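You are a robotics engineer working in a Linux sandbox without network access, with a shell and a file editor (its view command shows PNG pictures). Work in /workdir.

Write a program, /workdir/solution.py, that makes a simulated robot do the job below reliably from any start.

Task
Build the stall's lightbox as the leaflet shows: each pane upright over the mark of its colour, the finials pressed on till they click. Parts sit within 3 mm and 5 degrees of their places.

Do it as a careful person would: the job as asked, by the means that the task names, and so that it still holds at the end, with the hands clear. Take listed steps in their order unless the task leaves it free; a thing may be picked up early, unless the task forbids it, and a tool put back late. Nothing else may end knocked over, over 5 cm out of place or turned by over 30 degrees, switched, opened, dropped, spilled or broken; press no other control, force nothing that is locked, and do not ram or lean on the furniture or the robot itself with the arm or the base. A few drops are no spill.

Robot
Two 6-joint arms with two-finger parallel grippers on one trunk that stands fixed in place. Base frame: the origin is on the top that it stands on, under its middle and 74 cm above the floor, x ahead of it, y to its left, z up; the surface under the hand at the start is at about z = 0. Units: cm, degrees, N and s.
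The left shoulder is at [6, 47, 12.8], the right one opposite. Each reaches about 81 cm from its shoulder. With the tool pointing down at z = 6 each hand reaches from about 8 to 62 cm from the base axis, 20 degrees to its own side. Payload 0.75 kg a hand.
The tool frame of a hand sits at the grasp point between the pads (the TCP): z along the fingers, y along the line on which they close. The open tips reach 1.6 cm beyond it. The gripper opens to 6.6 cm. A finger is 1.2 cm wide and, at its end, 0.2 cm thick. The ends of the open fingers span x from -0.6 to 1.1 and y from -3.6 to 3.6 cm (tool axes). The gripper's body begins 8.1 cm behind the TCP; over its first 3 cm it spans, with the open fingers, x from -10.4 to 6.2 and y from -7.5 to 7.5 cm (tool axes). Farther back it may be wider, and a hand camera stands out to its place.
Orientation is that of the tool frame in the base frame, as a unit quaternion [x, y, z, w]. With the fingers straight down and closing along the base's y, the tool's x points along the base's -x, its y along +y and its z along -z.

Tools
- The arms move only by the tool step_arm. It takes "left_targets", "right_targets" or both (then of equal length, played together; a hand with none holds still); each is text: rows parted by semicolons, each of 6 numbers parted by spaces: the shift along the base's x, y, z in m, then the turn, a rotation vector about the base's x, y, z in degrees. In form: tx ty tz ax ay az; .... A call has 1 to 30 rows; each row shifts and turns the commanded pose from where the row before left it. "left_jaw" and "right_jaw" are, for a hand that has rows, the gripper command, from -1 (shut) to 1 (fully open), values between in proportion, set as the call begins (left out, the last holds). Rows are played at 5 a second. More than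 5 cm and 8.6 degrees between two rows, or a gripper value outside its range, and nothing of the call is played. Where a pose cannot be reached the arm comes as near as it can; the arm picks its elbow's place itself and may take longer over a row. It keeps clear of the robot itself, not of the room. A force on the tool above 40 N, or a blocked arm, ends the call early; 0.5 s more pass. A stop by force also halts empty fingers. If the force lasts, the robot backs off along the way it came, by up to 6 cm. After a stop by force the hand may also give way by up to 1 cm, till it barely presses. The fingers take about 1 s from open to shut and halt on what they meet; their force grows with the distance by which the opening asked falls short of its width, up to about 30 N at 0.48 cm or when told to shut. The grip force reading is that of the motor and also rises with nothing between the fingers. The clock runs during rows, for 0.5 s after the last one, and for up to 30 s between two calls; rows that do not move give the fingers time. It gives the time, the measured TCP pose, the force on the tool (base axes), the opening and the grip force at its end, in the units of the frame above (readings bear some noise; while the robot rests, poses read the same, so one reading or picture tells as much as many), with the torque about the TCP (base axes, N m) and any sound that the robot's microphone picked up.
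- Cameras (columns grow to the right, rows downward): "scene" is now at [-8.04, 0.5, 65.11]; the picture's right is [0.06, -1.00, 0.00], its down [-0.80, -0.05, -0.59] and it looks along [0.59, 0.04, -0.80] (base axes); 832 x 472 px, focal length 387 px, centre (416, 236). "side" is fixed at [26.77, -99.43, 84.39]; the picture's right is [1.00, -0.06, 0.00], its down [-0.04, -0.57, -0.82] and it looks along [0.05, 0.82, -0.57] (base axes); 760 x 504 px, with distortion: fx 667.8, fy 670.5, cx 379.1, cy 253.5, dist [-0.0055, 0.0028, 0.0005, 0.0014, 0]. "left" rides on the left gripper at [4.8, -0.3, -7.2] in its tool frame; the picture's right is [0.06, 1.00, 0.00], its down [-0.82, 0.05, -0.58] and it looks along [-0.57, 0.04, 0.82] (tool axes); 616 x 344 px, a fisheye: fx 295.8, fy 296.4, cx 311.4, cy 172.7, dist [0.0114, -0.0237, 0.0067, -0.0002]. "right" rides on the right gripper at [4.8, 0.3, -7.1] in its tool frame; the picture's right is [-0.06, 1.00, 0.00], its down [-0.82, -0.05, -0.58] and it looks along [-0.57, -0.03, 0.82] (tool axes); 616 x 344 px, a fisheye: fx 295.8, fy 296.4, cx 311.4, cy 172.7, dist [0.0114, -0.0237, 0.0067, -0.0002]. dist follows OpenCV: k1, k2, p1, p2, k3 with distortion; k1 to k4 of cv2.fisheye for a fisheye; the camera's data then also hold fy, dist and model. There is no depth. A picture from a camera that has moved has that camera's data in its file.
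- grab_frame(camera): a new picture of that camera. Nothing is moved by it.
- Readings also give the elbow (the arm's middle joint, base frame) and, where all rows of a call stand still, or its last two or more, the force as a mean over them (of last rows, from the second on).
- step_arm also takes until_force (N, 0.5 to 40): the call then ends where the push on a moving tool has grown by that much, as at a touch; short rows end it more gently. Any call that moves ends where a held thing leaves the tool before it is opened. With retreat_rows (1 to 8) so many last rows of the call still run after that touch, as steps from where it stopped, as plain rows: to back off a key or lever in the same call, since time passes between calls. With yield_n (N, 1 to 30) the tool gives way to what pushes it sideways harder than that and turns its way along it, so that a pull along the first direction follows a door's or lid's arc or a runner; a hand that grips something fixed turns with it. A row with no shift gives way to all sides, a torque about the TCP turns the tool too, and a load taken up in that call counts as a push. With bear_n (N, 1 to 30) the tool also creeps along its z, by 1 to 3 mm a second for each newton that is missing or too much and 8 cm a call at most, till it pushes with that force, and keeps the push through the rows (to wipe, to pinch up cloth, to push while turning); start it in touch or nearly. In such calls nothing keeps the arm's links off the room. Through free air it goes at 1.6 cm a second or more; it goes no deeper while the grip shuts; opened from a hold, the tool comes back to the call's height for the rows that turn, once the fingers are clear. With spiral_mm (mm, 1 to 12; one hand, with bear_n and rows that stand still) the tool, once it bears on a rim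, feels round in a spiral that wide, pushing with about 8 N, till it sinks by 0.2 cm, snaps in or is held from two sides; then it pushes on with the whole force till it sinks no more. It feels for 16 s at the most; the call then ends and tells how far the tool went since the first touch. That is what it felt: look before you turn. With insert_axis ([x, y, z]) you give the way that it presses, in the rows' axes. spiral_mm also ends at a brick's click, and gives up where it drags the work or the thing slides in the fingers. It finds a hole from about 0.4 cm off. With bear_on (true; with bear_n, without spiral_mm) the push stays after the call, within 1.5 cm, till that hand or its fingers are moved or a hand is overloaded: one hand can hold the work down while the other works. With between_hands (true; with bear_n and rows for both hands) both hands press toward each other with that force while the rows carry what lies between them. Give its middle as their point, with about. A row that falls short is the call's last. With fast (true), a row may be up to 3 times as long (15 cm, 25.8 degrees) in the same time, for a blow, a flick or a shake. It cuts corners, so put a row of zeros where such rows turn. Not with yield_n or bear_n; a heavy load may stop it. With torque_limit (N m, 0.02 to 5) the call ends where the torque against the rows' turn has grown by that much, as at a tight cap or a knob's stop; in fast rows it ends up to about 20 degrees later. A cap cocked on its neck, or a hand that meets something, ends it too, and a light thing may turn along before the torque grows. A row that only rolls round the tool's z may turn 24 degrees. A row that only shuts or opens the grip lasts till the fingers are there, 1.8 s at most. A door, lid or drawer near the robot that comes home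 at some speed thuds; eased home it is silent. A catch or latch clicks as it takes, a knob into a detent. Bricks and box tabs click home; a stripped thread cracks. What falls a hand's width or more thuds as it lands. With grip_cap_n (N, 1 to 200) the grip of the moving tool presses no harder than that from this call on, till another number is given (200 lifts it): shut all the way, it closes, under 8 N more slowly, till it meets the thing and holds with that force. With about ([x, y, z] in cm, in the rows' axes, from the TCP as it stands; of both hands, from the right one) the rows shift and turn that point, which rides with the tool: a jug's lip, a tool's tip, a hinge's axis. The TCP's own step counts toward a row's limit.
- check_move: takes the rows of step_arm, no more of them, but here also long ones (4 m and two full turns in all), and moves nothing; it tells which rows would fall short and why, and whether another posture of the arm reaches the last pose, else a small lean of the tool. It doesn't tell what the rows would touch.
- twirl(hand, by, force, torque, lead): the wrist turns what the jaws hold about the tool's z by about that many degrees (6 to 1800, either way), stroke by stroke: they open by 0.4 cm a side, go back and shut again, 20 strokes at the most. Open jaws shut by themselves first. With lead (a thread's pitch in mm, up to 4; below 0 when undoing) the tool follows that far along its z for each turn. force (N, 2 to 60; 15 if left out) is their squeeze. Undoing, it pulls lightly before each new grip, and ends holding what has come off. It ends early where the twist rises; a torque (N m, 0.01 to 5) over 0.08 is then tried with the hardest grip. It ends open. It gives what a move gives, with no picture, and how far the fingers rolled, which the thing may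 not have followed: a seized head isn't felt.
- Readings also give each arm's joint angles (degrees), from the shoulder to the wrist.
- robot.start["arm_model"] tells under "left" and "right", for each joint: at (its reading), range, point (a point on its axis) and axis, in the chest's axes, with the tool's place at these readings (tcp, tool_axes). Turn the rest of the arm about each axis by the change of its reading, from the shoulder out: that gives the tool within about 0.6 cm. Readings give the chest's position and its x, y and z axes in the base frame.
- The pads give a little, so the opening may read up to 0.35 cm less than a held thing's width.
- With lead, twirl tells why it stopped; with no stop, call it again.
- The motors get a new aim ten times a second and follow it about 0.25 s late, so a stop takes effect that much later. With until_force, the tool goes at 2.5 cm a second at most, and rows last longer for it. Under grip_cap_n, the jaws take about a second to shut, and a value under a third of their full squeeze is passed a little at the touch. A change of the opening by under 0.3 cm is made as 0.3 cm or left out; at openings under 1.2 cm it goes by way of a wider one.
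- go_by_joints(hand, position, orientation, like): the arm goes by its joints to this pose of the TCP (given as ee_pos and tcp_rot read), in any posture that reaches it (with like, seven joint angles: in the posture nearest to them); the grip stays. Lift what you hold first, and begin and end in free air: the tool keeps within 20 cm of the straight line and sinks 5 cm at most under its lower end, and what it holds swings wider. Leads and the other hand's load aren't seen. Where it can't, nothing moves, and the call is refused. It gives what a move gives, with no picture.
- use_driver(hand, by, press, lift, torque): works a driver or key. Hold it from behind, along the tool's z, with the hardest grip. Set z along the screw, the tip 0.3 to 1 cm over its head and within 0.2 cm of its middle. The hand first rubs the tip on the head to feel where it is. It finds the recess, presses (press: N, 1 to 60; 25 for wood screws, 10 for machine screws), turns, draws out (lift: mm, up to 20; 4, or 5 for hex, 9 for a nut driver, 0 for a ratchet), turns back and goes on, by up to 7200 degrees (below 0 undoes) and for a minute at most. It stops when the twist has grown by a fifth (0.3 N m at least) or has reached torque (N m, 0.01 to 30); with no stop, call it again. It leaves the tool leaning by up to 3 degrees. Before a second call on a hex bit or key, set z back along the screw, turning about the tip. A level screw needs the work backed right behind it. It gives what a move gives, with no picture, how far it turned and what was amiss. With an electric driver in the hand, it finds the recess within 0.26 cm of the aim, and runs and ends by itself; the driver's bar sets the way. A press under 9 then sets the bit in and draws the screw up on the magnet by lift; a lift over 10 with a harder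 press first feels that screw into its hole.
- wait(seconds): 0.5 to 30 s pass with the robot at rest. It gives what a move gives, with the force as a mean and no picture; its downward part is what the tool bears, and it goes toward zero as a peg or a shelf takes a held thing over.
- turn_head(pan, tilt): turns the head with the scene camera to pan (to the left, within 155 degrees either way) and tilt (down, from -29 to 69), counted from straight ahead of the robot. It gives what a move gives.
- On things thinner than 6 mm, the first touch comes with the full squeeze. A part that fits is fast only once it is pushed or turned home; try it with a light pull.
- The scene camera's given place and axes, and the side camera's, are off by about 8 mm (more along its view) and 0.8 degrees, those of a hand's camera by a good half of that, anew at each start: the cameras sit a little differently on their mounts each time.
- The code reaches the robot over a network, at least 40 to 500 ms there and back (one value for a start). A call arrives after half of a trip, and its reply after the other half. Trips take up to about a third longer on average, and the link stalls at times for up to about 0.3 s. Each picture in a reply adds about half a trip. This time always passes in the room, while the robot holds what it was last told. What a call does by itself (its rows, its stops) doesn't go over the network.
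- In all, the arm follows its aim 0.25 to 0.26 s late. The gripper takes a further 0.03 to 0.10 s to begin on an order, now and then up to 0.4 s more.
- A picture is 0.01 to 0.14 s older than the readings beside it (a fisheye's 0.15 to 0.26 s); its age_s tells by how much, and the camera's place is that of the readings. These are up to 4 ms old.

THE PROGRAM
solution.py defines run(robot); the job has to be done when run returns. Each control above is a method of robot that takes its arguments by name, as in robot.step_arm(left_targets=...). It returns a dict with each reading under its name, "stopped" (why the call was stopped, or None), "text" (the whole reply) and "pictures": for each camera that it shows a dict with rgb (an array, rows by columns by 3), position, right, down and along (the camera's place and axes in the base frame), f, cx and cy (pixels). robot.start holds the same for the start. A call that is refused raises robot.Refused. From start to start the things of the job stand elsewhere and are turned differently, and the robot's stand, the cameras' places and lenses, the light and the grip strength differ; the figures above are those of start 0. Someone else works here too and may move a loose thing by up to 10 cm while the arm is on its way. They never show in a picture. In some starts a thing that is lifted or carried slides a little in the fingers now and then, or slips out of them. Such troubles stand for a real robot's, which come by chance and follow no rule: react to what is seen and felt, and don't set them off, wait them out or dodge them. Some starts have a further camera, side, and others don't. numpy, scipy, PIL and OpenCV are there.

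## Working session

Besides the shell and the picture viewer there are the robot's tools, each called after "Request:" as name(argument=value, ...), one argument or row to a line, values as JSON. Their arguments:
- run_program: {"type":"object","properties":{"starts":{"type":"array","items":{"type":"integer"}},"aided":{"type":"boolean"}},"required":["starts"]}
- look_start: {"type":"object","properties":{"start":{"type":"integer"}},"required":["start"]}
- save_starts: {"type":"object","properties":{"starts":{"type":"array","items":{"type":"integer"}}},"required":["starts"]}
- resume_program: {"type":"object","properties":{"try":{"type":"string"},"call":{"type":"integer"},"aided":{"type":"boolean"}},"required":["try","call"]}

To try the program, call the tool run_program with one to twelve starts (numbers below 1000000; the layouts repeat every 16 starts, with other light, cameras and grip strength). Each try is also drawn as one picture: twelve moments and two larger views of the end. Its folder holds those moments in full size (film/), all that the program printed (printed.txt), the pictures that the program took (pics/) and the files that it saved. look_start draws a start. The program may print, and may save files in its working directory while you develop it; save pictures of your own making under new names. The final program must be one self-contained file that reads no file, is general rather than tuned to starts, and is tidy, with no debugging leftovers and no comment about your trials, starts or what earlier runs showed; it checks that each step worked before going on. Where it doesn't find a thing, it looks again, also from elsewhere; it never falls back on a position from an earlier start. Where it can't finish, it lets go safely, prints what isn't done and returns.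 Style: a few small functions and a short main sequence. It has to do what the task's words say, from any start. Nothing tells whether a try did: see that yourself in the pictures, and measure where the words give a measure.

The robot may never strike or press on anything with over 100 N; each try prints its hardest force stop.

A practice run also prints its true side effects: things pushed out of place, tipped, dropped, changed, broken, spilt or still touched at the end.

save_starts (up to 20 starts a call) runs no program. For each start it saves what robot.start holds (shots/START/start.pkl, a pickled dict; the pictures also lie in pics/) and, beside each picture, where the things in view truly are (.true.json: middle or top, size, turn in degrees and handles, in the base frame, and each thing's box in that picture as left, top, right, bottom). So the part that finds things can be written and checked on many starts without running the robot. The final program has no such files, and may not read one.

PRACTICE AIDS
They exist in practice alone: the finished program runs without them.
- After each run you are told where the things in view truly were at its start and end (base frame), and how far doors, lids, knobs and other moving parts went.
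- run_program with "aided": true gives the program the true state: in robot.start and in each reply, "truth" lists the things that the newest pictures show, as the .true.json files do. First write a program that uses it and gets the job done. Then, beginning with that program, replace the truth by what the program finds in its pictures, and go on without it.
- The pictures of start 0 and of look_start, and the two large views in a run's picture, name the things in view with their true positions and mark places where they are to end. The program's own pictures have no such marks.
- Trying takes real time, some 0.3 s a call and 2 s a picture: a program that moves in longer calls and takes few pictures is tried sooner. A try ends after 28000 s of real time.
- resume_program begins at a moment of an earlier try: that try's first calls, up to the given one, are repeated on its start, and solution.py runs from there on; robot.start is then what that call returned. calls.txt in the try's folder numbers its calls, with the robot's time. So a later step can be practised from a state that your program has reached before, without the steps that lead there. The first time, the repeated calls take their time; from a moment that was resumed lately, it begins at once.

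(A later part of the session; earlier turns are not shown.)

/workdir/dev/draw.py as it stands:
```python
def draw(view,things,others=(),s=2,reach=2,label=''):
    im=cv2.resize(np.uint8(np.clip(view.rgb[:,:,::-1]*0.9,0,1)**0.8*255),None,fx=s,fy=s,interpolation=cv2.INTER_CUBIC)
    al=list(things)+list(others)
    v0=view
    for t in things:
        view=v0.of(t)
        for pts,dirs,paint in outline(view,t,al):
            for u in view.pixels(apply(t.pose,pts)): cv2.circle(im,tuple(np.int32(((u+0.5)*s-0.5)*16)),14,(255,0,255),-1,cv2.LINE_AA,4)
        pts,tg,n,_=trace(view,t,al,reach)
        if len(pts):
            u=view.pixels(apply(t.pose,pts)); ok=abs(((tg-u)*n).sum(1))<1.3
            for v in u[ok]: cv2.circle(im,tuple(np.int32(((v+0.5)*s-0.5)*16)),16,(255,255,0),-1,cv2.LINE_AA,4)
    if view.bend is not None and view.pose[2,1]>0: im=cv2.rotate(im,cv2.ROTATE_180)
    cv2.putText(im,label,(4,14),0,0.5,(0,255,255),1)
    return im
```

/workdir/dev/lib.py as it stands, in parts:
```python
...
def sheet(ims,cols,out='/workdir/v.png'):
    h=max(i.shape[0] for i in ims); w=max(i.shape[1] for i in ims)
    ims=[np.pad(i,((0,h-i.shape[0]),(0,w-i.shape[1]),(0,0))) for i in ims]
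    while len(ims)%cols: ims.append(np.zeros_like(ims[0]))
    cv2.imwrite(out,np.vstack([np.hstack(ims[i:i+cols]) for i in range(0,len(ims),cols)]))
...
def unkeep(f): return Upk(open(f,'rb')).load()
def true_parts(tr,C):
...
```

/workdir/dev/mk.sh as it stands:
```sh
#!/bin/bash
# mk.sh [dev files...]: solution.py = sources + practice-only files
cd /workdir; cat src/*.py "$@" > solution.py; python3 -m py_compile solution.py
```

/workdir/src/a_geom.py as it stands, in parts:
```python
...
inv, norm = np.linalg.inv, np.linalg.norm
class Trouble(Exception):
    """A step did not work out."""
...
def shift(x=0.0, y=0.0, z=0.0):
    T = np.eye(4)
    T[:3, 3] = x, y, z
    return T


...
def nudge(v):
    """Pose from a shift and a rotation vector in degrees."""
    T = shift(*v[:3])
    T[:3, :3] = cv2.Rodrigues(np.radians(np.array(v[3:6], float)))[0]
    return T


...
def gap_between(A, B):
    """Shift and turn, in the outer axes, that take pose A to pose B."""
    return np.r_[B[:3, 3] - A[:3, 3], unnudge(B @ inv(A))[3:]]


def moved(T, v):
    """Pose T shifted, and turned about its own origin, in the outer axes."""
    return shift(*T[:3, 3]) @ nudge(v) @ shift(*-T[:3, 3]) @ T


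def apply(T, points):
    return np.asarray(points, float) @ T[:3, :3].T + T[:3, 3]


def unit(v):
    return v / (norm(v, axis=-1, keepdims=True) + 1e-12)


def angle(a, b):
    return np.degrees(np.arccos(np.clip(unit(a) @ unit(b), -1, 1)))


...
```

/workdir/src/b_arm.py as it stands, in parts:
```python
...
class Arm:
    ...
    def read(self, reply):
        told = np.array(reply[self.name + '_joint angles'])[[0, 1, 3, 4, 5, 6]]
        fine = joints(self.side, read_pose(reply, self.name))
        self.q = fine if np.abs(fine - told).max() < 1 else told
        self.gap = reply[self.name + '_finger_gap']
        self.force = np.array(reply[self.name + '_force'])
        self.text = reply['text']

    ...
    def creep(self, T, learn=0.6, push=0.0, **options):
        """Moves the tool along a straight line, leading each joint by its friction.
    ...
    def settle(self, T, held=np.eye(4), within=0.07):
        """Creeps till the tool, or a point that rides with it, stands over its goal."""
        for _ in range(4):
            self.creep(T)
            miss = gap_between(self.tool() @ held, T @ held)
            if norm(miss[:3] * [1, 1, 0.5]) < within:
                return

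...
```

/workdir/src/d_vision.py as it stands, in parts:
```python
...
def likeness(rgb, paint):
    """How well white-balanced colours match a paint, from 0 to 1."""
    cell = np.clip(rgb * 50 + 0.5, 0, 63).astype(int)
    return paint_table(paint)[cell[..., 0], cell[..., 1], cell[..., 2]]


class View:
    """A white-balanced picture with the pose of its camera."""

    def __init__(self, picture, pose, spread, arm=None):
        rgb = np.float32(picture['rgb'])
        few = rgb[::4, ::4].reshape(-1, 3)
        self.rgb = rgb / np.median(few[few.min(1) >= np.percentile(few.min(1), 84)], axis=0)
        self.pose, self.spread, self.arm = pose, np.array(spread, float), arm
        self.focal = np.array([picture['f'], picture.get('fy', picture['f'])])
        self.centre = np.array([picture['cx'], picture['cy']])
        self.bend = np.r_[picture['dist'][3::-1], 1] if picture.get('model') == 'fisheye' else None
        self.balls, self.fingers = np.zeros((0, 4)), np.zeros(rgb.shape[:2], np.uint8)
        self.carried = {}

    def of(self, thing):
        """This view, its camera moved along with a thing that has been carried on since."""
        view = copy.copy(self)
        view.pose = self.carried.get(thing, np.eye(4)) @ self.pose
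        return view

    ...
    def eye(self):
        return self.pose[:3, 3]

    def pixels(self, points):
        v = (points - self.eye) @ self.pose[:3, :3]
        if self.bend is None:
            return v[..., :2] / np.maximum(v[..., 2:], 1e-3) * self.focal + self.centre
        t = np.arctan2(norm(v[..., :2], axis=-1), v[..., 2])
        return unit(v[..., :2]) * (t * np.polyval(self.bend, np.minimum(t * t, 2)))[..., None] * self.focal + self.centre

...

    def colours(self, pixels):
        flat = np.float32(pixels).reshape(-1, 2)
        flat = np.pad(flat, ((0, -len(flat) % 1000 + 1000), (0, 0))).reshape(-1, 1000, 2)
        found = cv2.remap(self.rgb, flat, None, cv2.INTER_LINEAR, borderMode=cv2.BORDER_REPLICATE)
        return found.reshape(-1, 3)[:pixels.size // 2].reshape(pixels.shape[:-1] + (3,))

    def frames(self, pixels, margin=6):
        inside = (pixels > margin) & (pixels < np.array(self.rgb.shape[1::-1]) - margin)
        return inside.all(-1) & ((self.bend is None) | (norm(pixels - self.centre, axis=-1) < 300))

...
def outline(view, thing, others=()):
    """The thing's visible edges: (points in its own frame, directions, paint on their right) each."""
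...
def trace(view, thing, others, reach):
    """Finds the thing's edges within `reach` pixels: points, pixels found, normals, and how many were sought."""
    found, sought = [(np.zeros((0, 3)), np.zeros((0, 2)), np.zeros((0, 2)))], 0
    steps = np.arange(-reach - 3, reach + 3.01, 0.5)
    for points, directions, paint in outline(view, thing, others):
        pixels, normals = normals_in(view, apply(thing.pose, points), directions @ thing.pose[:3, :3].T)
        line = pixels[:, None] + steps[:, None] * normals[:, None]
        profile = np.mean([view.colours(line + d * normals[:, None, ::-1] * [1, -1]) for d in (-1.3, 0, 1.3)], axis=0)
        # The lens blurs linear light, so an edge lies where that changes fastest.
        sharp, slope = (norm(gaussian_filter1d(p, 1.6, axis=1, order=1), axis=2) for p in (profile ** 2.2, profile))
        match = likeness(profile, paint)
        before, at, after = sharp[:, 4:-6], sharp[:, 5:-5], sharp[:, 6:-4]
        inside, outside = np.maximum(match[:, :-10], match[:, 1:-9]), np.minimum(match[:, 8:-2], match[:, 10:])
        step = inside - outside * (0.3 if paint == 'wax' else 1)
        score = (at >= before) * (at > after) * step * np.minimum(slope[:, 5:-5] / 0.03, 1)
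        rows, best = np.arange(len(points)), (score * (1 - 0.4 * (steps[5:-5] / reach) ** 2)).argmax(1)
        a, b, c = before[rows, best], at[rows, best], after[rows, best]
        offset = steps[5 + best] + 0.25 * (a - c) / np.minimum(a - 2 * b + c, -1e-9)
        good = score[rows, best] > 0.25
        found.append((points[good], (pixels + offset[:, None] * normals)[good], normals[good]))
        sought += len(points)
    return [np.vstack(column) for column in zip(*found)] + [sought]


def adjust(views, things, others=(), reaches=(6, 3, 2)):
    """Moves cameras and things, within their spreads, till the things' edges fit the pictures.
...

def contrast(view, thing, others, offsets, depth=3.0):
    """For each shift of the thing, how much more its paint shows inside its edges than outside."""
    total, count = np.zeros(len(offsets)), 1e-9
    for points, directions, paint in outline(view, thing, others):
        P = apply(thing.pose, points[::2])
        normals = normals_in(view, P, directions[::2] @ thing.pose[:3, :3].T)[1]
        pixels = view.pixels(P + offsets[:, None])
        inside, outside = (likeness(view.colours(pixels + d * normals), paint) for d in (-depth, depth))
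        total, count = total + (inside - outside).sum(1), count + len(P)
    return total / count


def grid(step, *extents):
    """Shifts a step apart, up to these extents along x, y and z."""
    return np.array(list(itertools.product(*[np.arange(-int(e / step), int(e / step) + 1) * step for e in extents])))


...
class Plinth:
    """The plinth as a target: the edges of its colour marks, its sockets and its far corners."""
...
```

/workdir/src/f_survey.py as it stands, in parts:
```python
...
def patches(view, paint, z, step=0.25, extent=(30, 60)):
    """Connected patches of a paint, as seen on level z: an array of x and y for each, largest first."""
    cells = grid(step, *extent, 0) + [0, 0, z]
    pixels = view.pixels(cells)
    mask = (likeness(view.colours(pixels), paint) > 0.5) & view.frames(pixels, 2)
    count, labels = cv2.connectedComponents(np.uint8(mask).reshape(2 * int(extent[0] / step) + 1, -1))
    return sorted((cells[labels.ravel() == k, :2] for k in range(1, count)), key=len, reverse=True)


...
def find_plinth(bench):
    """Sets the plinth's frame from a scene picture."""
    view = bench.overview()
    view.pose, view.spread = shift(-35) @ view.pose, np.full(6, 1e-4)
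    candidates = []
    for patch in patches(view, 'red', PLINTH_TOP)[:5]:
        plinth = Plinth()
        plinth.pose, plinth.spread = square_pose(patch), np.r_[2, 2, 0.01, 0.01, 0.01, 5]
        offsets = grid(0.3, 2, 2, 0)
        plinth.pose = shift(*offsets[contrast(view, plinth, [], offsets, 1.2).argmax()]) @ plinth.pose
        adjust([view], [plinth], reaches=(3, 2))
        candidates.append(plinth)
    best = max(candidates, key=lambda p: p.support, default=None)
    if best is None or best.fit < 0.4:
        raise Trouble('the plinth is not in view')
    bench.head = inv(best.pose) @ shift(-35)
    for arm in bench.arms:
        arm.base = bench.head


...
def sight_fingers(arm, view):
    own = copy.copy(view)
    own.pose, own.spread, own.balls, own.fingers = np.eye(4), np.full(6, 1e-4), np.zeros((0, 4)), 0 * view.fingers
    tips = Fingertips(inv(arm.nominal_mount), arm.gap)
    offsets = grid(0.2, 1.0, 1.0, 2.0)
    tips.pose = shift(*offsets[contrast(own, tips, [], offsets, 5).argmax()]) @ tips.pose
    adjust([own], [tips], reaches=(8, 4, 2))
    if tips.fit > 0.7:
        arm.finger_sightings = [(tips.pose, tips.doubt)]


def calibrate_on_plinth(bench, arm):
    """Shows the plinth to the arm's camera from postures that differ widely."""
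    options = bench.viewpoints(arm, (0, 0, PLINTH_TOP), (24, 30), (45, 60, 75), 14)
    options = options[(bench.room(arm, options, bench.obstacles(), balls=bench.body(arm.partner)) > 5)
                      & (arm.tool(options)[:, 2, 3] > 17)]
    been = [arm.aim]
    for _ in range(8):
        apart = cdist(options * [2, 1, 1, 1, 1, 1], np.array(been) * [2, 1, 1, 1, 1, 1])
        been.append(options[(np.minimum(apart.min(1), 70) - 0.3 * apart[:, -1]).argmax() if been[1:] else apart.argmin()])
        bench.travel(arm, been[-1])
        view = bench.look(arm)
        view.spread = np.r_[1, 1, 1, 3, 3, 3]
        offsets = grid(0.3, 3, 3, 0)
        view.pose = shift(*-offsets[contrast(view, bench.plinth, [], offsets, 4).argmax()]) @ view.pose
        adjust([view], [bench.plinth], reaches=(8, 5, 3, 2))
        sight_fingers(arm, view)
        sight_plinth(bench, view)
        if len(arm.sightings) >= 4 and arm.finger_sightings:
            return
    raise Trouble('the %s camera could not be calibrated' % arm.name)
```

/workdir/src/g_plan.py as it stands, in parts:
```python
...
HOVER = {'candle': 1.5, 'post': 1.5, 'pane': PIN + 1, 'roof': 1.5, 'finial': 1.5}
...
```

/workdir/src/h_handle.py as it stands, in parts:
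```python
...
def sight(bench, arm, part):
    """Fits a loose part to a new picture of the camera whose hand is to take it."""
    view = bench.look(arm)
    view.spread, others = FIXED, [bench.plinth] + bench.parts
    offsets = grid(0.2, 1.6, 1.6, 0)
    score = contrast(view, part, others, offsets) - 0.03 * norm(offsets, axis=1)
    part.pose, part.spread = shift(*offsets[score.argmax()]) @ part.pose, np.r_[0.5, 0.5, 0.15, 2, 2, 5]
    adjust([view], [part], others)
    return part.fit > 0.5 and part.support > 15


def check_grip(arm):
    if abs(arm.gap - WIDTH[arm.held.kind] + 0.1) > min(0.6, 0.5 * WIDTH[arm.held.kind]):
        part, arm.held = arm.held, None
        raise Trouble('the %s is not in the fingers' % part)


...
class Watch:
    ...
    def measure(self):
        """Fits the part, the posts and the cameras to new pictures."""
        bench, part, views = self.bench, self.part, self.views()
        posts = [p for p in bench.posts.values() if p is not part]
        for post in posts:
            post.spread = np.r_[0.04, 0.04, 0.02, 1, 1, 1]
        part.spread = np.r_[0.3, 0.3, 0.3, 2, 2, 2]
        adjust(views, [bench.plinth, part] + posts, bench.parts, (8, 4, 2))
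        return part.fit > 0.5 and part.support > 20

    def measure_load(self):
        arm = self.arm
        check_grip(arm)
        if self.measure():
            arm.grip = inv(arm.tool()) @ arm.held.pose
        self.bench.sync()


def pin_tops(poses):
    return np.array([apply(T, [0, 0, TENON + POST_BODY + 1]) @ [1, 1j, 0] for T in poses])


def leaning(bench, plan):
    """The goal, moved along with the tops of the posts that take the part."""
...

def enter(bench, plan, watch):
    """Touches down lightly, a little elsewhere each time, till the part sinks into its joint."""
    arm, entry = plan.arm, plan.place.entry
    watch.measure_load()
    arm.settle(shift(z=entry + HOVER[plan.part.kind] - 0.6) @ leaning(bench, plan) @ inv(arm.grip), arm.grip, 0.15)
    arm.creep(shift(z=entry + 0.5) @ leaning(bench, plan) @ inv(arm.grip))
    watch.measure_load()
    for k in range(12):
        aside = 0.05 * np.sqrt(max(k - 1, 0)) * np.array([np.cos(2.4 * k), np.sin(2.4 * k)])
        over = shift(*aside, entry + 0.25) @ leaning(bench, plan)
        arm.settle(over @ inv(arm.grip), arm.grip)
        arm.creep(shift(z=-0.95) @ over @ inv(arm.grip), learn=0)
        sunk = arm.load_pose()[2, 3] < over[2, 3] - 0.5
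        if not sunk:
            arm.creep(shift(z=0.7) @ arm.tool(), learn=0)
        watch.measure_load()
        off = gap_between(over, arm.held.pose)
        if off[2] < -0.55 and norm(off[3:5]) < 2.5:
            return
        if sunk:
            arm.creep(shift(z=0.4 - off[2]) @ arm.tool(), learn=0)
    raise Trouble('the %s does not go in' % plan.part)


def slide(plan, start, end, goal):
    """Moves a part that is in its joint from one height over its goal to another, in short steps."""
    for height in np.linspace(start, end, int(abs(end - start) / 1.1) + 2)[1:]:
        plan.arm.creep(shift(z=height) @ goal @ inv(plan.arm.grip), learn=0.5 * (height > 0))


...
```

View /workdir/v.png

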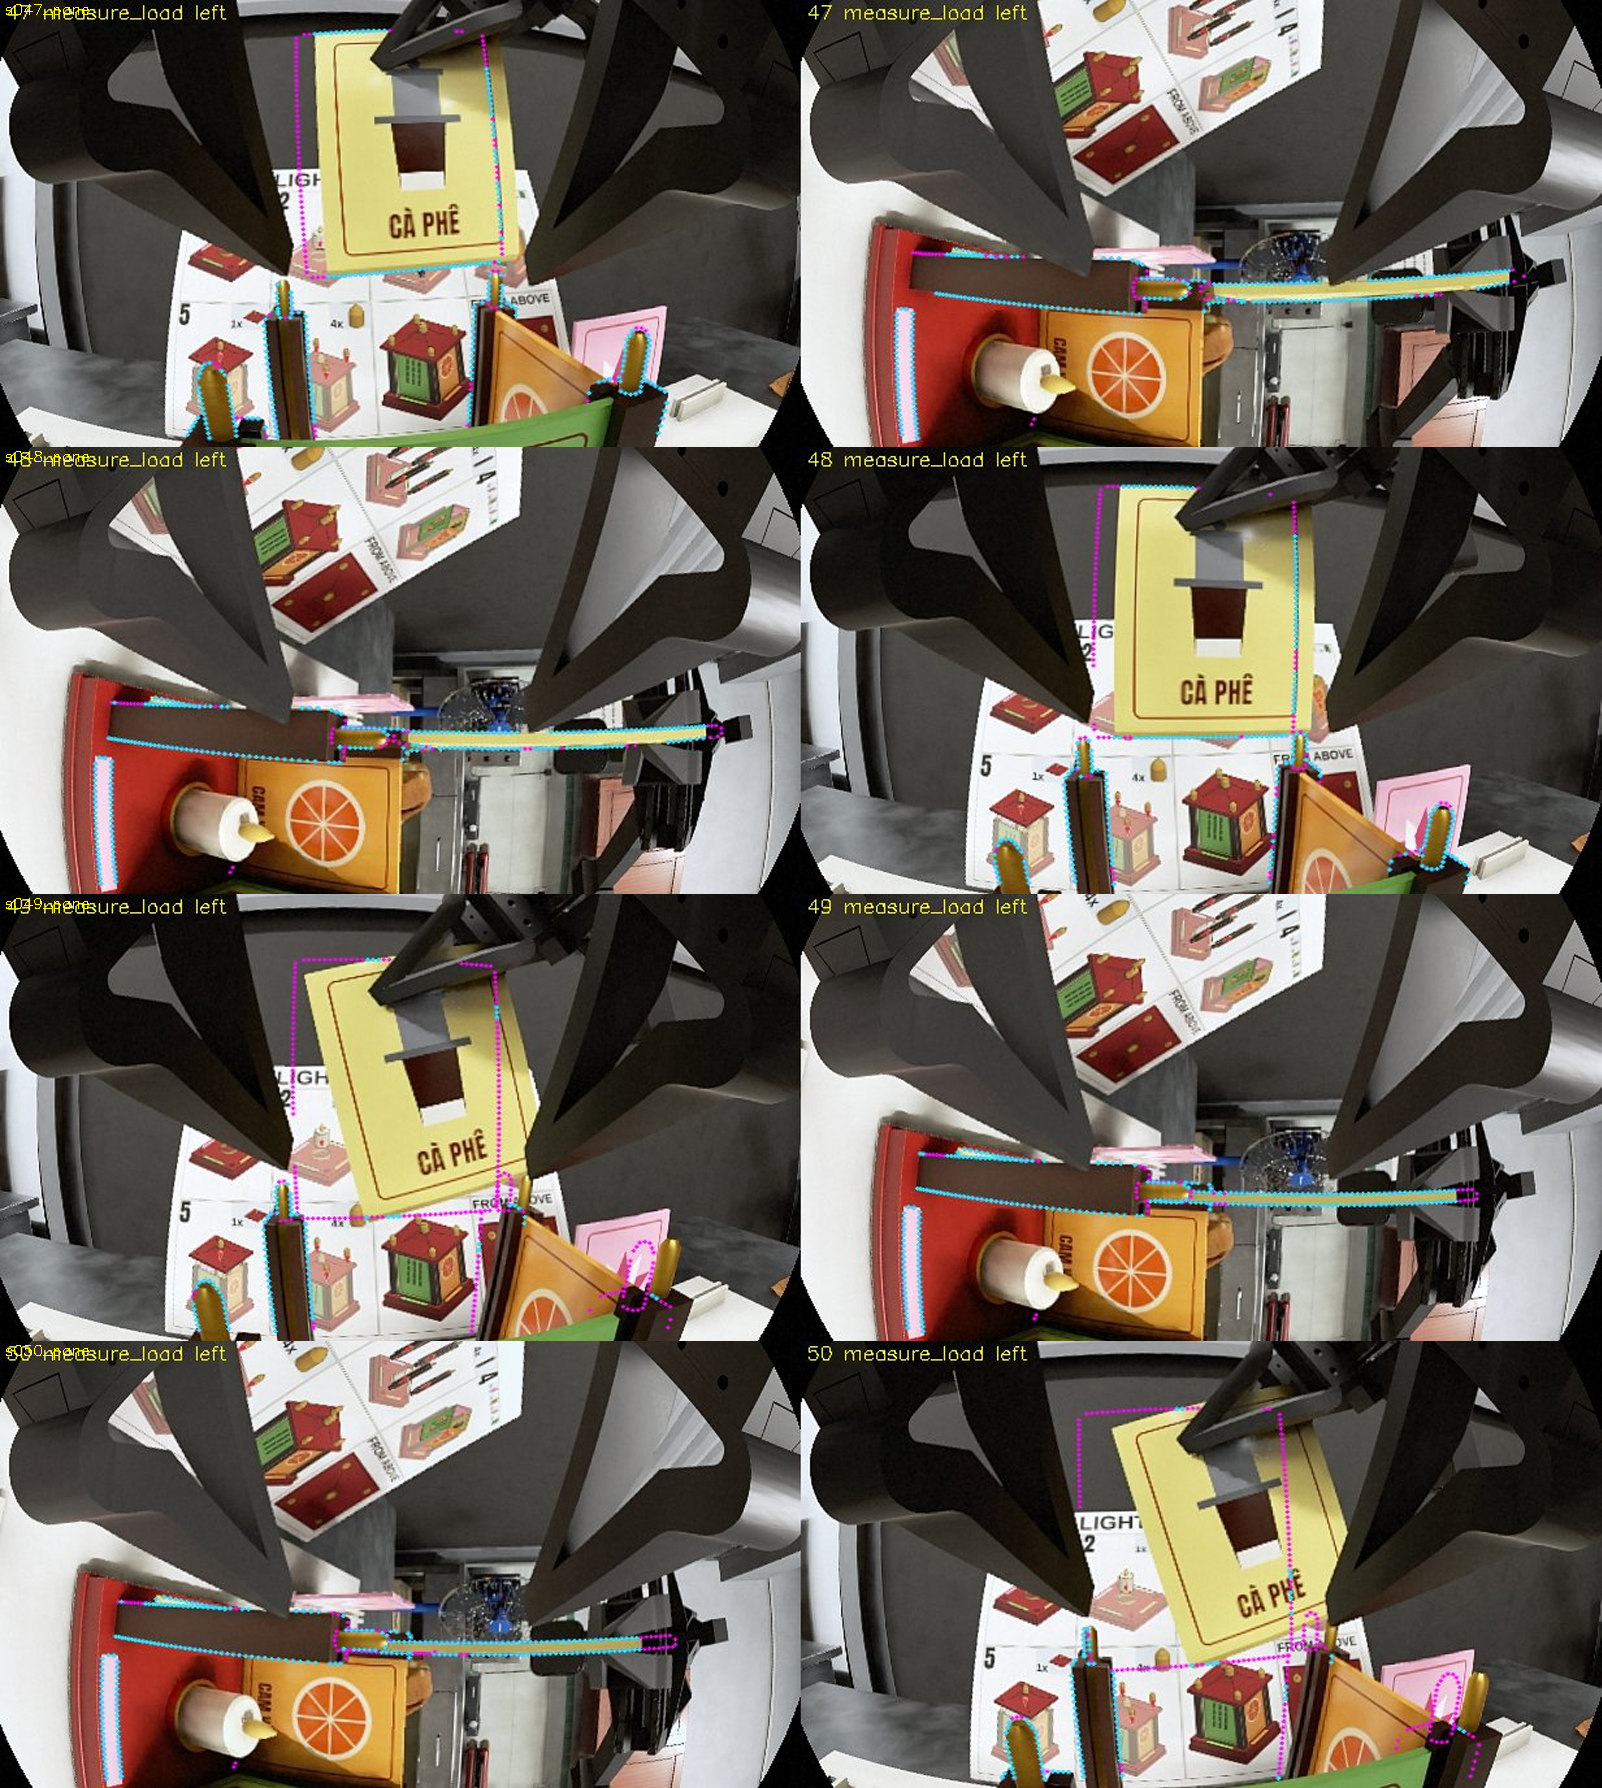

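```bash
cd /workdir; python3 - <<'E'
p='src/a_geom.py'; s=open(p).read()
s=s.replace('''    """Pose from a shift and a rotation vector in degrees."""
    T = shift(*v[:3])
    T[:3, :3] = cv2.Rodrigues(np.radians(np.array(v[3:6], float)))[0]
    return T
''','''    """Pose from a shift and a rotation vector in degrees; rows of them give an array of poses."""
    v = np.array(v, float)
    T = np.zeros(v.shape[:-1] + (4, 4)) + np.eye(4)
    T[..., :3, :3], T[..., :3, 3] = Rotation.from_rotvec(v[..., 3:], degrees=True).as_matrix(), v[..., :3]
    return T
''')
s=s.replace('''def apply(T, points):
    return np.asarray(points, float) @ T[:3, :3].T + T[:3, 3]
''','''def apply(T, points):
    """Points moved by a pose, or by each of an array of poses."""
    return np.asarray(points, float) @ np.swapaxes(T[..., :3, :3], -1, -2) + (T[:3, 3] if T.ndim == 2 else T[:, None, :3, 3])
''')
open(p,'w').write(s)

p='src/d_vision.py'; s=open(p).read()
s=s.replace("        self.carried = {}\n","        self.carried, self.maps = {}, {}\n")
s=s.replace('''    def frames(self, pixels, margin=6):''','''    def painted(self, paint):
        if paint not in self.maps:
            self.maps[paint] = likeness(self.rgb, paint)
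        return self.maps[paint]

    def frames(self, pixels, margin=6):''')
s=s.replace('''    def colours(self, pixels):
        flat = np.float32(pixels).reshape(-1, 2)
        flat = np.pad(flat, ((0, -len(flat) % 1000 + 1000), (0, 0))).reshape(-1, 1000, 2)
        found = cv2.remap(self.rgb, flat, None, cv2.INTER_LINEAR, borderMode=cv2.BORDER_REPLICATE)
        return found.reshape(-1, 3)[:pixels.size // 2].reshape(pixels.shape[:-1] + (3,))

''','')
s=s.replace('''class View:''','''def sample(image, pixels):
    flat = np.float32(pixels).reshape(-1, 2)
    flat = np.pad(flat, ((0, -len(flat) % 1000 + 1000), (0, 0))).reshape(-1, 1000, 2)
    found = cv2.remap(image, flat, None, cv2.INTER_LINEAR, borderMode=cv2.BORDER_REPLICATE)
    return found.reshape((-1,) + image.shape[2:])[:pixels.size // 2].reshape(pixels.shape[:-1] + image.shape[2:])


class View:''')
s=s.replace("view.colours(line + d","sample(view.rgb, line + d")
a=s.index("def contrast("); b=s.index("def grid(")
s=s[:a]+'''def contrast(views, thing, others, poses, depth):
    """For poses near its own, how much more the thing's paint shows just inside its edges than just outside."""
    total, count = np.zeros(len(poses)), 1e-9
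    for view in (v.of(thing) for v in views):
        for points, directions, paint in outline(view, thing, others):
            step = len(points) // 40 + 1
            rays = points[::step] - apply(inv(thing.pose), view.eye)
            out = depth * unit(np.cross(directions[::step], rays))
            blur = 0.5 * depth * view.focal[0] / norm(rays, axis=1).mean()
            image = cv2.GaussianBlur(view.painted(paint), (0, 0), min(blur, 12))
            inside, outside = (sample(image, view.pixels(apply(poses, points[::step] + d))) for d in (-out, out))
            total, count = total + step * (inside - outside).sum(1), count + step * len(rays)
    return total / count


def search(views, thing, others, ways, depths=(0.7, 0.4, 0.2)):
    """Moves a thing to where it stands out best; `ways` are rows of shift and turn, each a likely move."""
    start, best, random = thing.pose, np.zeros((1, len(ways))), np.random.default_rng(0)
    for k, depth in enumerate(depths):
        cloud = np.vstack([best, random.choice(best, 500) + random.normal(size=(500, len(ways))) * 0.4 ** k])
        poses = moved(start, cloud @ ways)
        score = contrast(views, thing, others, poses, depth) - 0.012 * (cloud ** 2).sum(1)
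        best, thing.pose = cloud[np.argsort(-score)[:8]], poses[score.argmax()]
    return score.max()


'''+s[b:]
open(p,'w').write(s)

p='src/f_survey.py'; s=open(p).read()
s=s.replace("(likeness(view.colours(pixels), paint) > 0.5)","(sample(view.painted(paint), pixels) > 0.5)")
s=s.replace("""        offsets = grid(0.3, 2, 2, 0)
        plinth.pose = shift(*offsets[contrast(view, plinth, [], offsets, 1.2).argmax()]) @ plinth.pose
""","""        search([view], plinth, [], np.diag([1.2, 1.2, 0, 0, 0, 2]), (0.5, 0.3, 0.25))
""")
s=s.replace("""    offsets = grid(0.2, 1.0, 1.0, 2.0)
    tips.pose = shift(*offsets[contrast(own, tips, [], offsets, 5).argmax()]) @ tips.pose
""","""    search([own], tips, [], np.diag([0.5, 0.5, 1, 0, 0, 0]), (0.3, 0.2, 0.12))
""")
s=s.replace("""        view.spread = np.r_[1, 1, 1, 3, 3, 3]
        offsets = grid(0.3, 3, 3, 0)
        view.pose = shift(*-offsets[contrast(view, bench.plinth, [], offsets, 4).argmax()]) @ view.pose
""","""        seems = Plinth()
        search([view], seems, [], np.diag([1.5, 1.5, 0, 0, 0, 2]), (0.5, 0.4, 0.3))
        view.pose, view.spread = inv(seems.pose) @ view.pose, np.r_[1, 1, 1, 3, 3, 3]
""")
open(p,'w').write(s)

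p='src/h_handle.py'; s=open(p).read()
s=s.replace("""    offsets = grid(0.2, 1.6, 1.6, 0)
    score = contrast(view, part, others, offsets) - 0.03 * norm(offsets, axis=1)
    part.pose, part.spread = shift(*offsets[score.argmax()]) @ part.pose, np.r_[0.5, 0.5, 0.15, 2, 2, 5]
""","""    search([view], part, others, np.diag([0.5, 0.5, 0.05, 0, 0, 3]))
    part.spread = np.r_[0.3, 0.3, 0.1, 1, 1, 3]
""")
s=s.replace("""        part.spread = np.r_[0.3, 0.3, 0.3, 2, 2, 2]
        adjust(""","""        # Between the pads a part can slide, and swing about the line on which they close.
        tool = self.arm.tool()
        swing = np.r_[np.cross(np.radians(tool[:3, 1]), part.pose[:3, 3] - tool[:3, 3]), tool[:3, 1]]
        search(views, part, bench.parts, np.array([np.r_[0.6 * tool[:3, 0], 0, 0, 0], np.r_[0.6 * tool[:3, 2], 0, 0, 0],
                                                   np.r_[0.15 * tool[:3, 1], 0, 0, 0], 7 * swing]))
        part.spread = np.r_[0.3, 0.3, 0.3, 2, 2, 2]
        adjust(""")
open(p,'w').write(s)
E
cat > dev/t25.py <<'E'
exec(open('/workdir/dev/lib.py').read())
CZ={'post':8.05,'pane':6.25,'roof':2.7,'finial':1.3,'candle':3.35}
ims=[]
for f in sys.argv[1:]:
    b,tr,C,(vs,things,before)=unkeep(f)
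    for v in vs: v.rgb=np.float32(v.rgb); v.maps={}; v.carried=getattr(v,'carried',{})
    for t,T in zip(things,before): t.pose=T
    part=[t for t in things if isinstance(t,Part)][0]; t0=time.time()
    if len(things)>1:
        arm=[a for a in b.arms if a.held] or b.arms; tool=arm[0].tool()
        swing = np.r_[np.cross(np.radians(tool[:3, 1]), part.pose[:3, 3] - tool[:3, 3]), tool[:3, 1]]
        sc=search(vs, part, b.parts, np.array([np.r_[0.6 * tool[:3, 0], 0, 0, 0], np.r_[0.6 * tool[:3, 2], 0, 0, 0],np.r_[0.15 * tool[:3, 1], 0, 0, 0], 7 * swing]))
    else:
        part.pose=min([p for p in true_parts(tr,C) if p.kind==part.kind],key=lambda p:norm(p.pose[:3,3]-part.pose[:3,3])).pose
        sc=search(vs,part,[b.plinth]+b.parts,np.diag([0.5, 0.5, 0.05, 0, 0, 3])); part.spread=np.r_[0.3, 0.3, 0.1, 1, 1, 3]
    t1=time.time()-t0
    t=min([t for t in tr if part.kind in t['name']],key=lambda t:norm(np.array(t['centre'])-[C[0],C[1],0]-apply(part.pose,[0,0,CZ[part.kind]]))); c=np.array(t['centre'])-[C[0],C[1],0]
    e1=apply(part.pose,[0,0,CZ[part.kind]])-c
    adjust(vs,things,b.parts,(8,4,2) if len(things)>1 else (6,3,2))
    print(f.split('/')[-1],'score %.2f %.2fs'%(sc,t1),e1,'->',apply(part.pose,[0,0,CZ[part.kind]])-c,'tilt %.1f/%d fit %.2f/%d'%(angle(part.pose[:3,2],Z),t['tilt'],part.fit,part.support))
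    ims+=[draw(v,things,b.parts,s=1) for v in vs]
sheet(ims[:12],3)
E
python3 dev/t25.py runs/018_start0/v0{46,47,48,49,50,51}*.pkl runs/013_start0/v0{01,02,05,06,07,11,12,17,18,21,25,26,30}*.pkl runs/014_start0/v0{41,60,74,75}*.pkl
```

```text
v046_pane.pkl score 0.57 0.12s [ 0.25  0.14 -0.01] -> [0.24 0.13 0.01] tilt 0.0/2 fit 0.71/70
v047_pane.pkl score 0.72 0.04s [ 0.16 -0.05 -0.12] -> [ 0.08 -0.05 -0.04] tilt 3.3/3 fit 0.91/220
v048_pane.pkl score 0.73 0.04s [ 0.11 -0.02  0.03] -> [ 0.04 -0.03 -0.08] tilt 0.9/1 fit 0.89/223
v049_pane.pkl score 0.68 0.04s [ 0.15 -0.07 -0.15] -> [ 0.1  -0.11 -0.19] tilt 13.3/14 fit 0.94/214
v050_pane.pkl score 0.59 0.05s [ 0.17  0.13 -0.16] -> [ 0.03 -0.15 -0.15] tilt 16.8/17 fit 0.95/195
v051_pane.pkl score 0.50 0.05s [ 0.05 -0.01 -0.17] -> [ 0.01  0.07 -0.07] tilt 18.3/18 fit 0.93/193
v001_candle.pkl score 0.15 0.11s [0.15 0.1  0.01] -> [ 0.18  0.08 -0.15] tilt 1.1/0 fit 0.87/72
v002_candle.pkl score 0.48 0.06s [ 0.05  0.09 -0.21] -> [ 0.01 -0.   -0.04] tilt 1.2/1 fit 0.68/119
v005_candle.pkl score 0.51 0.06s [ 0.06  0.05 -0.09] -> [ 0.01 -0.01 -0.11] tilt 0.5/0 fit 0.86/118
v006_post.pkl score 0.66 0.04s [0. 0. 0.] -> [ 0.12 -0.01 -0.01] tilt 0.1/0 fit 0.91/82
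v007_post.pkl score 0.69 0.09s [ 0.16 -0.01  0.1 ] -> [0.05 0.15 0.  ] tilt 1.8/2 fit 0.77/172
v011_post.pkl score 0.45 0.05s [ 0.21 -0.08 -0.  ] -> [ 0.22 -0.08 -0.  ] tilt 0.8/0 fit 0.61/59
v012_post.pkl score 0.52 0.07s [ 0.13 -0.1   0.31] -> [-0.07 -0.01  0.05] tilt 1.5/1 fit 0.72/125
v017_post.pkl score 0.69 0.04s [ 0.13 -0.1  -0.01] -> [ 0.1  -0.12 -0.13] tilt 0.3/0 fit 0.84/138
v018_post.pkl score 0.53 0.06s [ 0.33 -0.06  0.06] -> [-0.02  0.05  0.03] tilt 1.8/3 fit 0.71/119
v021_post.pkl score 0.58 0.06s [ 0.13 -0.06  0.03] -> [0.06 0.03 0.06] tilt 2.8/3 fit 0.77/123
v025_post.pkl score 0.48 0.05s [ 0.11 -0.08  0.01] -> [ 0.14 -0.06  0.02] tilt 0.3/0 fit 0.61/56
v026_post.pkl score 0.63 0.08s [ 0.28 -0.13  0.17] -> [ 0.15 -0.09  0.05] tilt 2.4/2 fit 0.76/150
v030_pane.pkl score 0.71 0.07s [ 0.31  0.18 -0.01] -> [ 0.3   0.21 -0.  ] tilt 0.0/2 fit 1.00/88
v041_pane.pkl score 0.60 0.07s [ 0.38  0.08 -0.03] -> [ 0.66  0.15 -0.02] tilt 3.0/2 fit 0.99/75
v060_pane.pkl score 0.33 0.06s [ 0.37 -0.39 -0.01] -> [ 0.29 -0.34 -0.03] tilt 1.3/2 fit 0.73/36
v074_roof.pkl score 0.77 0.04s [ 0.12 -0.27  0.02] -> [ 0.06 -0.26 -0.02] tilt 0.5/0 fit 0.94/133
v075_roof.pkl score 0.57 0.08s [ 0.26 -0.01  0.09] -> [-0.2  -0.16 -0.05] tilt 0.5/1 fit 0.79/229
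```

```bash
cd /workdir; python3 - <<'E'
p='src/h_handle.py'; s=open(p).read()
a=s.index("    def measure_load(self):"); b=s.index("def pin_tops")
s=s[:a]+'''    def measure_load(self):
        arm = self.arm
        check_grip(arm)
        if not (self.measure() or self.measure()):
            raise Trouble('the %s cannot be made out in the fingers' % self.part)
        arm.grip = inv(arm.tool()) @ arm.held.pose


'''+s[b:]
a=s.index("def enter("); b=s.index("def slide(")
s=s[:a]+'''def enter(bench, plan, watch):
    """Touches down lightly, a little elsewhere each time, till the part sinks into its joint."""
    arm, hover, misses = plan.arm, HOVER[plan.part.kind], 0
    for _ in range(16):
        watch.measure_load()
        mouth = shift(z=plan.place.entry) @ leaning(bench, plan)
        off = gap_between(mouth, arm.held.pose)
        near = norm(off[:2]) < 0.5 and norm(off[3:5]) < 3.5
        if near and off[2] < -0.35:
            return
        if off[2] < (0.2 if near else hover - 0.8):
            arm.creep(shift(z=(0.4 if near else hover - 0.5) - off[2]) @ arm.tool(), learn=0)
        if not near or off[2] > 1:
            arm.settle(shift(z=hover - 0.6) @ mouth @ inv(arm.grip), arm.grip, 0.15)
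            arm.creep(shift(z=0.5) @ mouth @ inv(arm.grip))
            continue
        aside = 0.05 * np.sqrt(max(misses - 1, 0)) * np.array([np.cos(2.4 * misses), np.sin(2.4 * misses)])
        over = shift(*aside, 0.25) @ mouth @ inv(arm.grip)
        arm.settle(over, arm.grip)
        arm.creep(shift(z=-0.95) @ over, learn=0)
        if arm.tool()[2, 3] > over[2, 3] - 0.5:
            arm.creep(shift(z=0.7) @ arm.tool(), learn=0)
        misses += 1
    raise Trouble('the %s does not go in' % plan.part)


'''+s[b:]
open(p,'w').write(s)
E
dev/mk.sh dev/draw.py dev/dbg.py dev/e7.py
```

```text
(no output)
```

Request:
resume_program(
  try="014_start0",
  call=320,
  aided=true,
)

```text
start 0: the program crashed; ended at 727 s after 65 calls; force stops 0; side effects: sl pane pink is still touched; picture: runs/019_start0/film.png
truly, at the start (base frame, cm): green lightbox pane middle [46.5, -30.5, 7.1], turned -90.0 degrees; orange lightbox pane middle [35.0, -30.5, 7.1], turned -90.0 degrees; yellow lightbox pane middle [35.0, -17.0, 7.1], turned -90.0 degrees; pink lightbox pane middle [46.5, -17.0, 7.1], turned -90.0 degrees; grooved post middle [45.3, 35.0, 9.0], turned -180.0 degrees; grooved post middle [45.3, 29.0, 9.0], turned 90.0 degrees; grooved post middle [45.3, 23.0, 9.0], turned -180.0 degrees; grooved post middle [45.3, 17.0, 9.0], turned 90.0 degrees; battery candle middle [24.9, -13.4, 4.2], turned -102.0 degrees; lightbox roof middle [32.4, 33.0, 3.5], turned 78.0 degrees; brass finial middle [30.4, -8.9, 1.6], turned 132.0 degrees; brass finial middle [22.4, 9.6, 1.6], turned 58.0 degrees; brass finial middle [28.8, -21.8, 1.6], turned 16.0 degrees; brass finial middle [30.0, -27.1, 1.6], turned -136.0 degrees; lightbox plinth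 middle [36.8, 2.0, 2.8], turned -90.0 degrees; lightbox board middle [36.8, 2.0, 1.5], turned -90.0 degrees
truly, at the end (base frame, cm): green lightbox pane middle [31.3, 2.1, 10.1], turned -90.0 degrees; orange lightbox pane middle [36.8, -3.4, 10.1], turned -180.0 degrees; yellow lightbox pane middle [42.3, 2.1, 10.1], turned -90.0 degrees; pink lightbox pane middle [36.6, 7.4, 25.2], turned -179.0 degrees; grooved post middle [31.3, 7.5, 10.3], turned -90.0 degrees; grooved post middle [31.3, -3.5, 10.3], turned 1.0 degrees; grooved post middle [42.3, -3.5, 10.3], turned 90.0 degrees; grooved post middle [42.3, 7.5, 10.3], turned 179.0 degrees; battery candle middle [36.8, 2.1, 7.2], turned -31.0 degrees; lightbox roof middle [32.4, 33.0, 3.5], turned 78.0 degrees; brass finial middle [30.4, -8.9, 1.6], turned 132.0 degrees; brass finial middle [22.4, 9.6, 1.6], turned 58.0 degrees; brass finial middle [28.8, -21.8, 1.6], turned 16.0 degrees; brass finial middle [30.0, -27.1, 1.6], turned -136.0 degrees; lightbox plinth middle [36.8, 2.0, 2.8], turned -90.0 degrees; lightbox board middle [36.8, 2.0, 1.5], turned -90.0 degrees
91 tilt 3 | est-true [-0.01  0.05 -0.04] yaw -1.5 tilt 2.9 fit 0.92/225 moved [-0.14  0.05  0.09  0.19  0.4  -0.85]
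 [48] #341 measure_load yellow pane true [ 5.4  0.  23. ] yaw -90 tilt 0 | est-true [ 0.06 -0.04 -0.06] yaw -0.3 tilt 0.4 fit 0.92/229 moved [-0.09  0.04 -0.16  0.22 -0.01  0.26]
 [49] #349 measure_load yellow pane true [ 5.4  0.  22.2] yaw -90 tilt 0 | est-true [ 0.07 -0.04 -0.09] yaw -0.8 tilt 0.1 fit 0.94/213 moved [-0.06 -0.08 -0.03 -0.18 -0.03 -0.23]
 [50] #359 measure_load yellow pane true [ 5.3  0.1 15.2] yaw -89 tilt 0 | est-true [ 0.07  0.01 -0.17] yaw 0.5 tilt 0.8 fit 0.88/58 moved [-0.04 -0.48 -0.03 -3.02 -0.38  0.32]
splay 0.008610529713559245
 [51] #369 fit_part yellow pane true [ 5.5  0.1 10.1] yaw -90 tilt 0 | est-true [ 0.09 -0.21 -0.27] yaw -2.5 tilt 1.0 fit 0.87/33 moved [ 0.03 -0.   -0.19 -0.42  0.31 -2.54]
yellow pane seen True [ 0.1  -0.22 -0.32 -0.99  0.33 -2.54]
JOB 8 pane pink right cost 5.9 z 11.7 tilt -80 az -0 early 3 t=681
 [52] #372 pick pink pane true [  9.7 -19.    7.1] yaw -90 tilt 2 | est-true [ 0.21  0.28 -0.04] yaw 0.0 tilt 1.5 fit 0.81/43 moved [-0.21  0.06 -0.05  0.06  1.55  0.59]
 [53] #385 measure_load pink pane true [-0.2  5.4 25.2] yaw -179 tilt 1 | est-true [ 0.01 -0.25 -0.07] yaw -89.2 tilt 0.6 fit 0.88/161 moved [-0.18 -0.11 -0.12  0.79  0.63 -0.24]
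Traceback (most recent call last):
  File "solution.py", line 1314, in run
    fit_part(bench,p)
    ~~~~~~~~^^^^^^^^^
  File "solution.py", line 1181, in fit_part
    insert(bench, plan, watch)
    ~~~~~~^^^^^^^^^^^^^^^^^^^^
  File "solution.py", line 1141, in insert
    enter(bench, plan, watch)
    ~~~~~^^^^^^^^^^^^^^^^^^^^
  File "solution.py", line 1119, in enter
    arm.settle(shift(z=hover - 0.6) @ mouth @ inv(arm.grip), arm.grip, 0.15)
    ~~~~~~~~~~^^^^^^^^^^^^^^^^^^^^^^^^^^^^^^^^^^^^^^^^^^^^^^^^^^^^^^^^^^^^^^
  File "solution.py", line 255, in settle
    self.creep(T)
    ~~~~~~~~~~^^^
  File "solution.py", line 249, in creep
    self.play(path[1:] + self.bias + FRICTION * way + push, **options)
    ~~~~~~~~~^^^^^^^^^^^^^^^^^^^^^^^^^^^^^^^^^^^^^^^^^^^^^^^^^^^^^^^^^
  File "solution.py", line 209, in play
    raise Trouble('a pose is out of the %s arm\'s reach' % self.name)
<run_path>.Trouble: a pose is out of the right arm's reach
```

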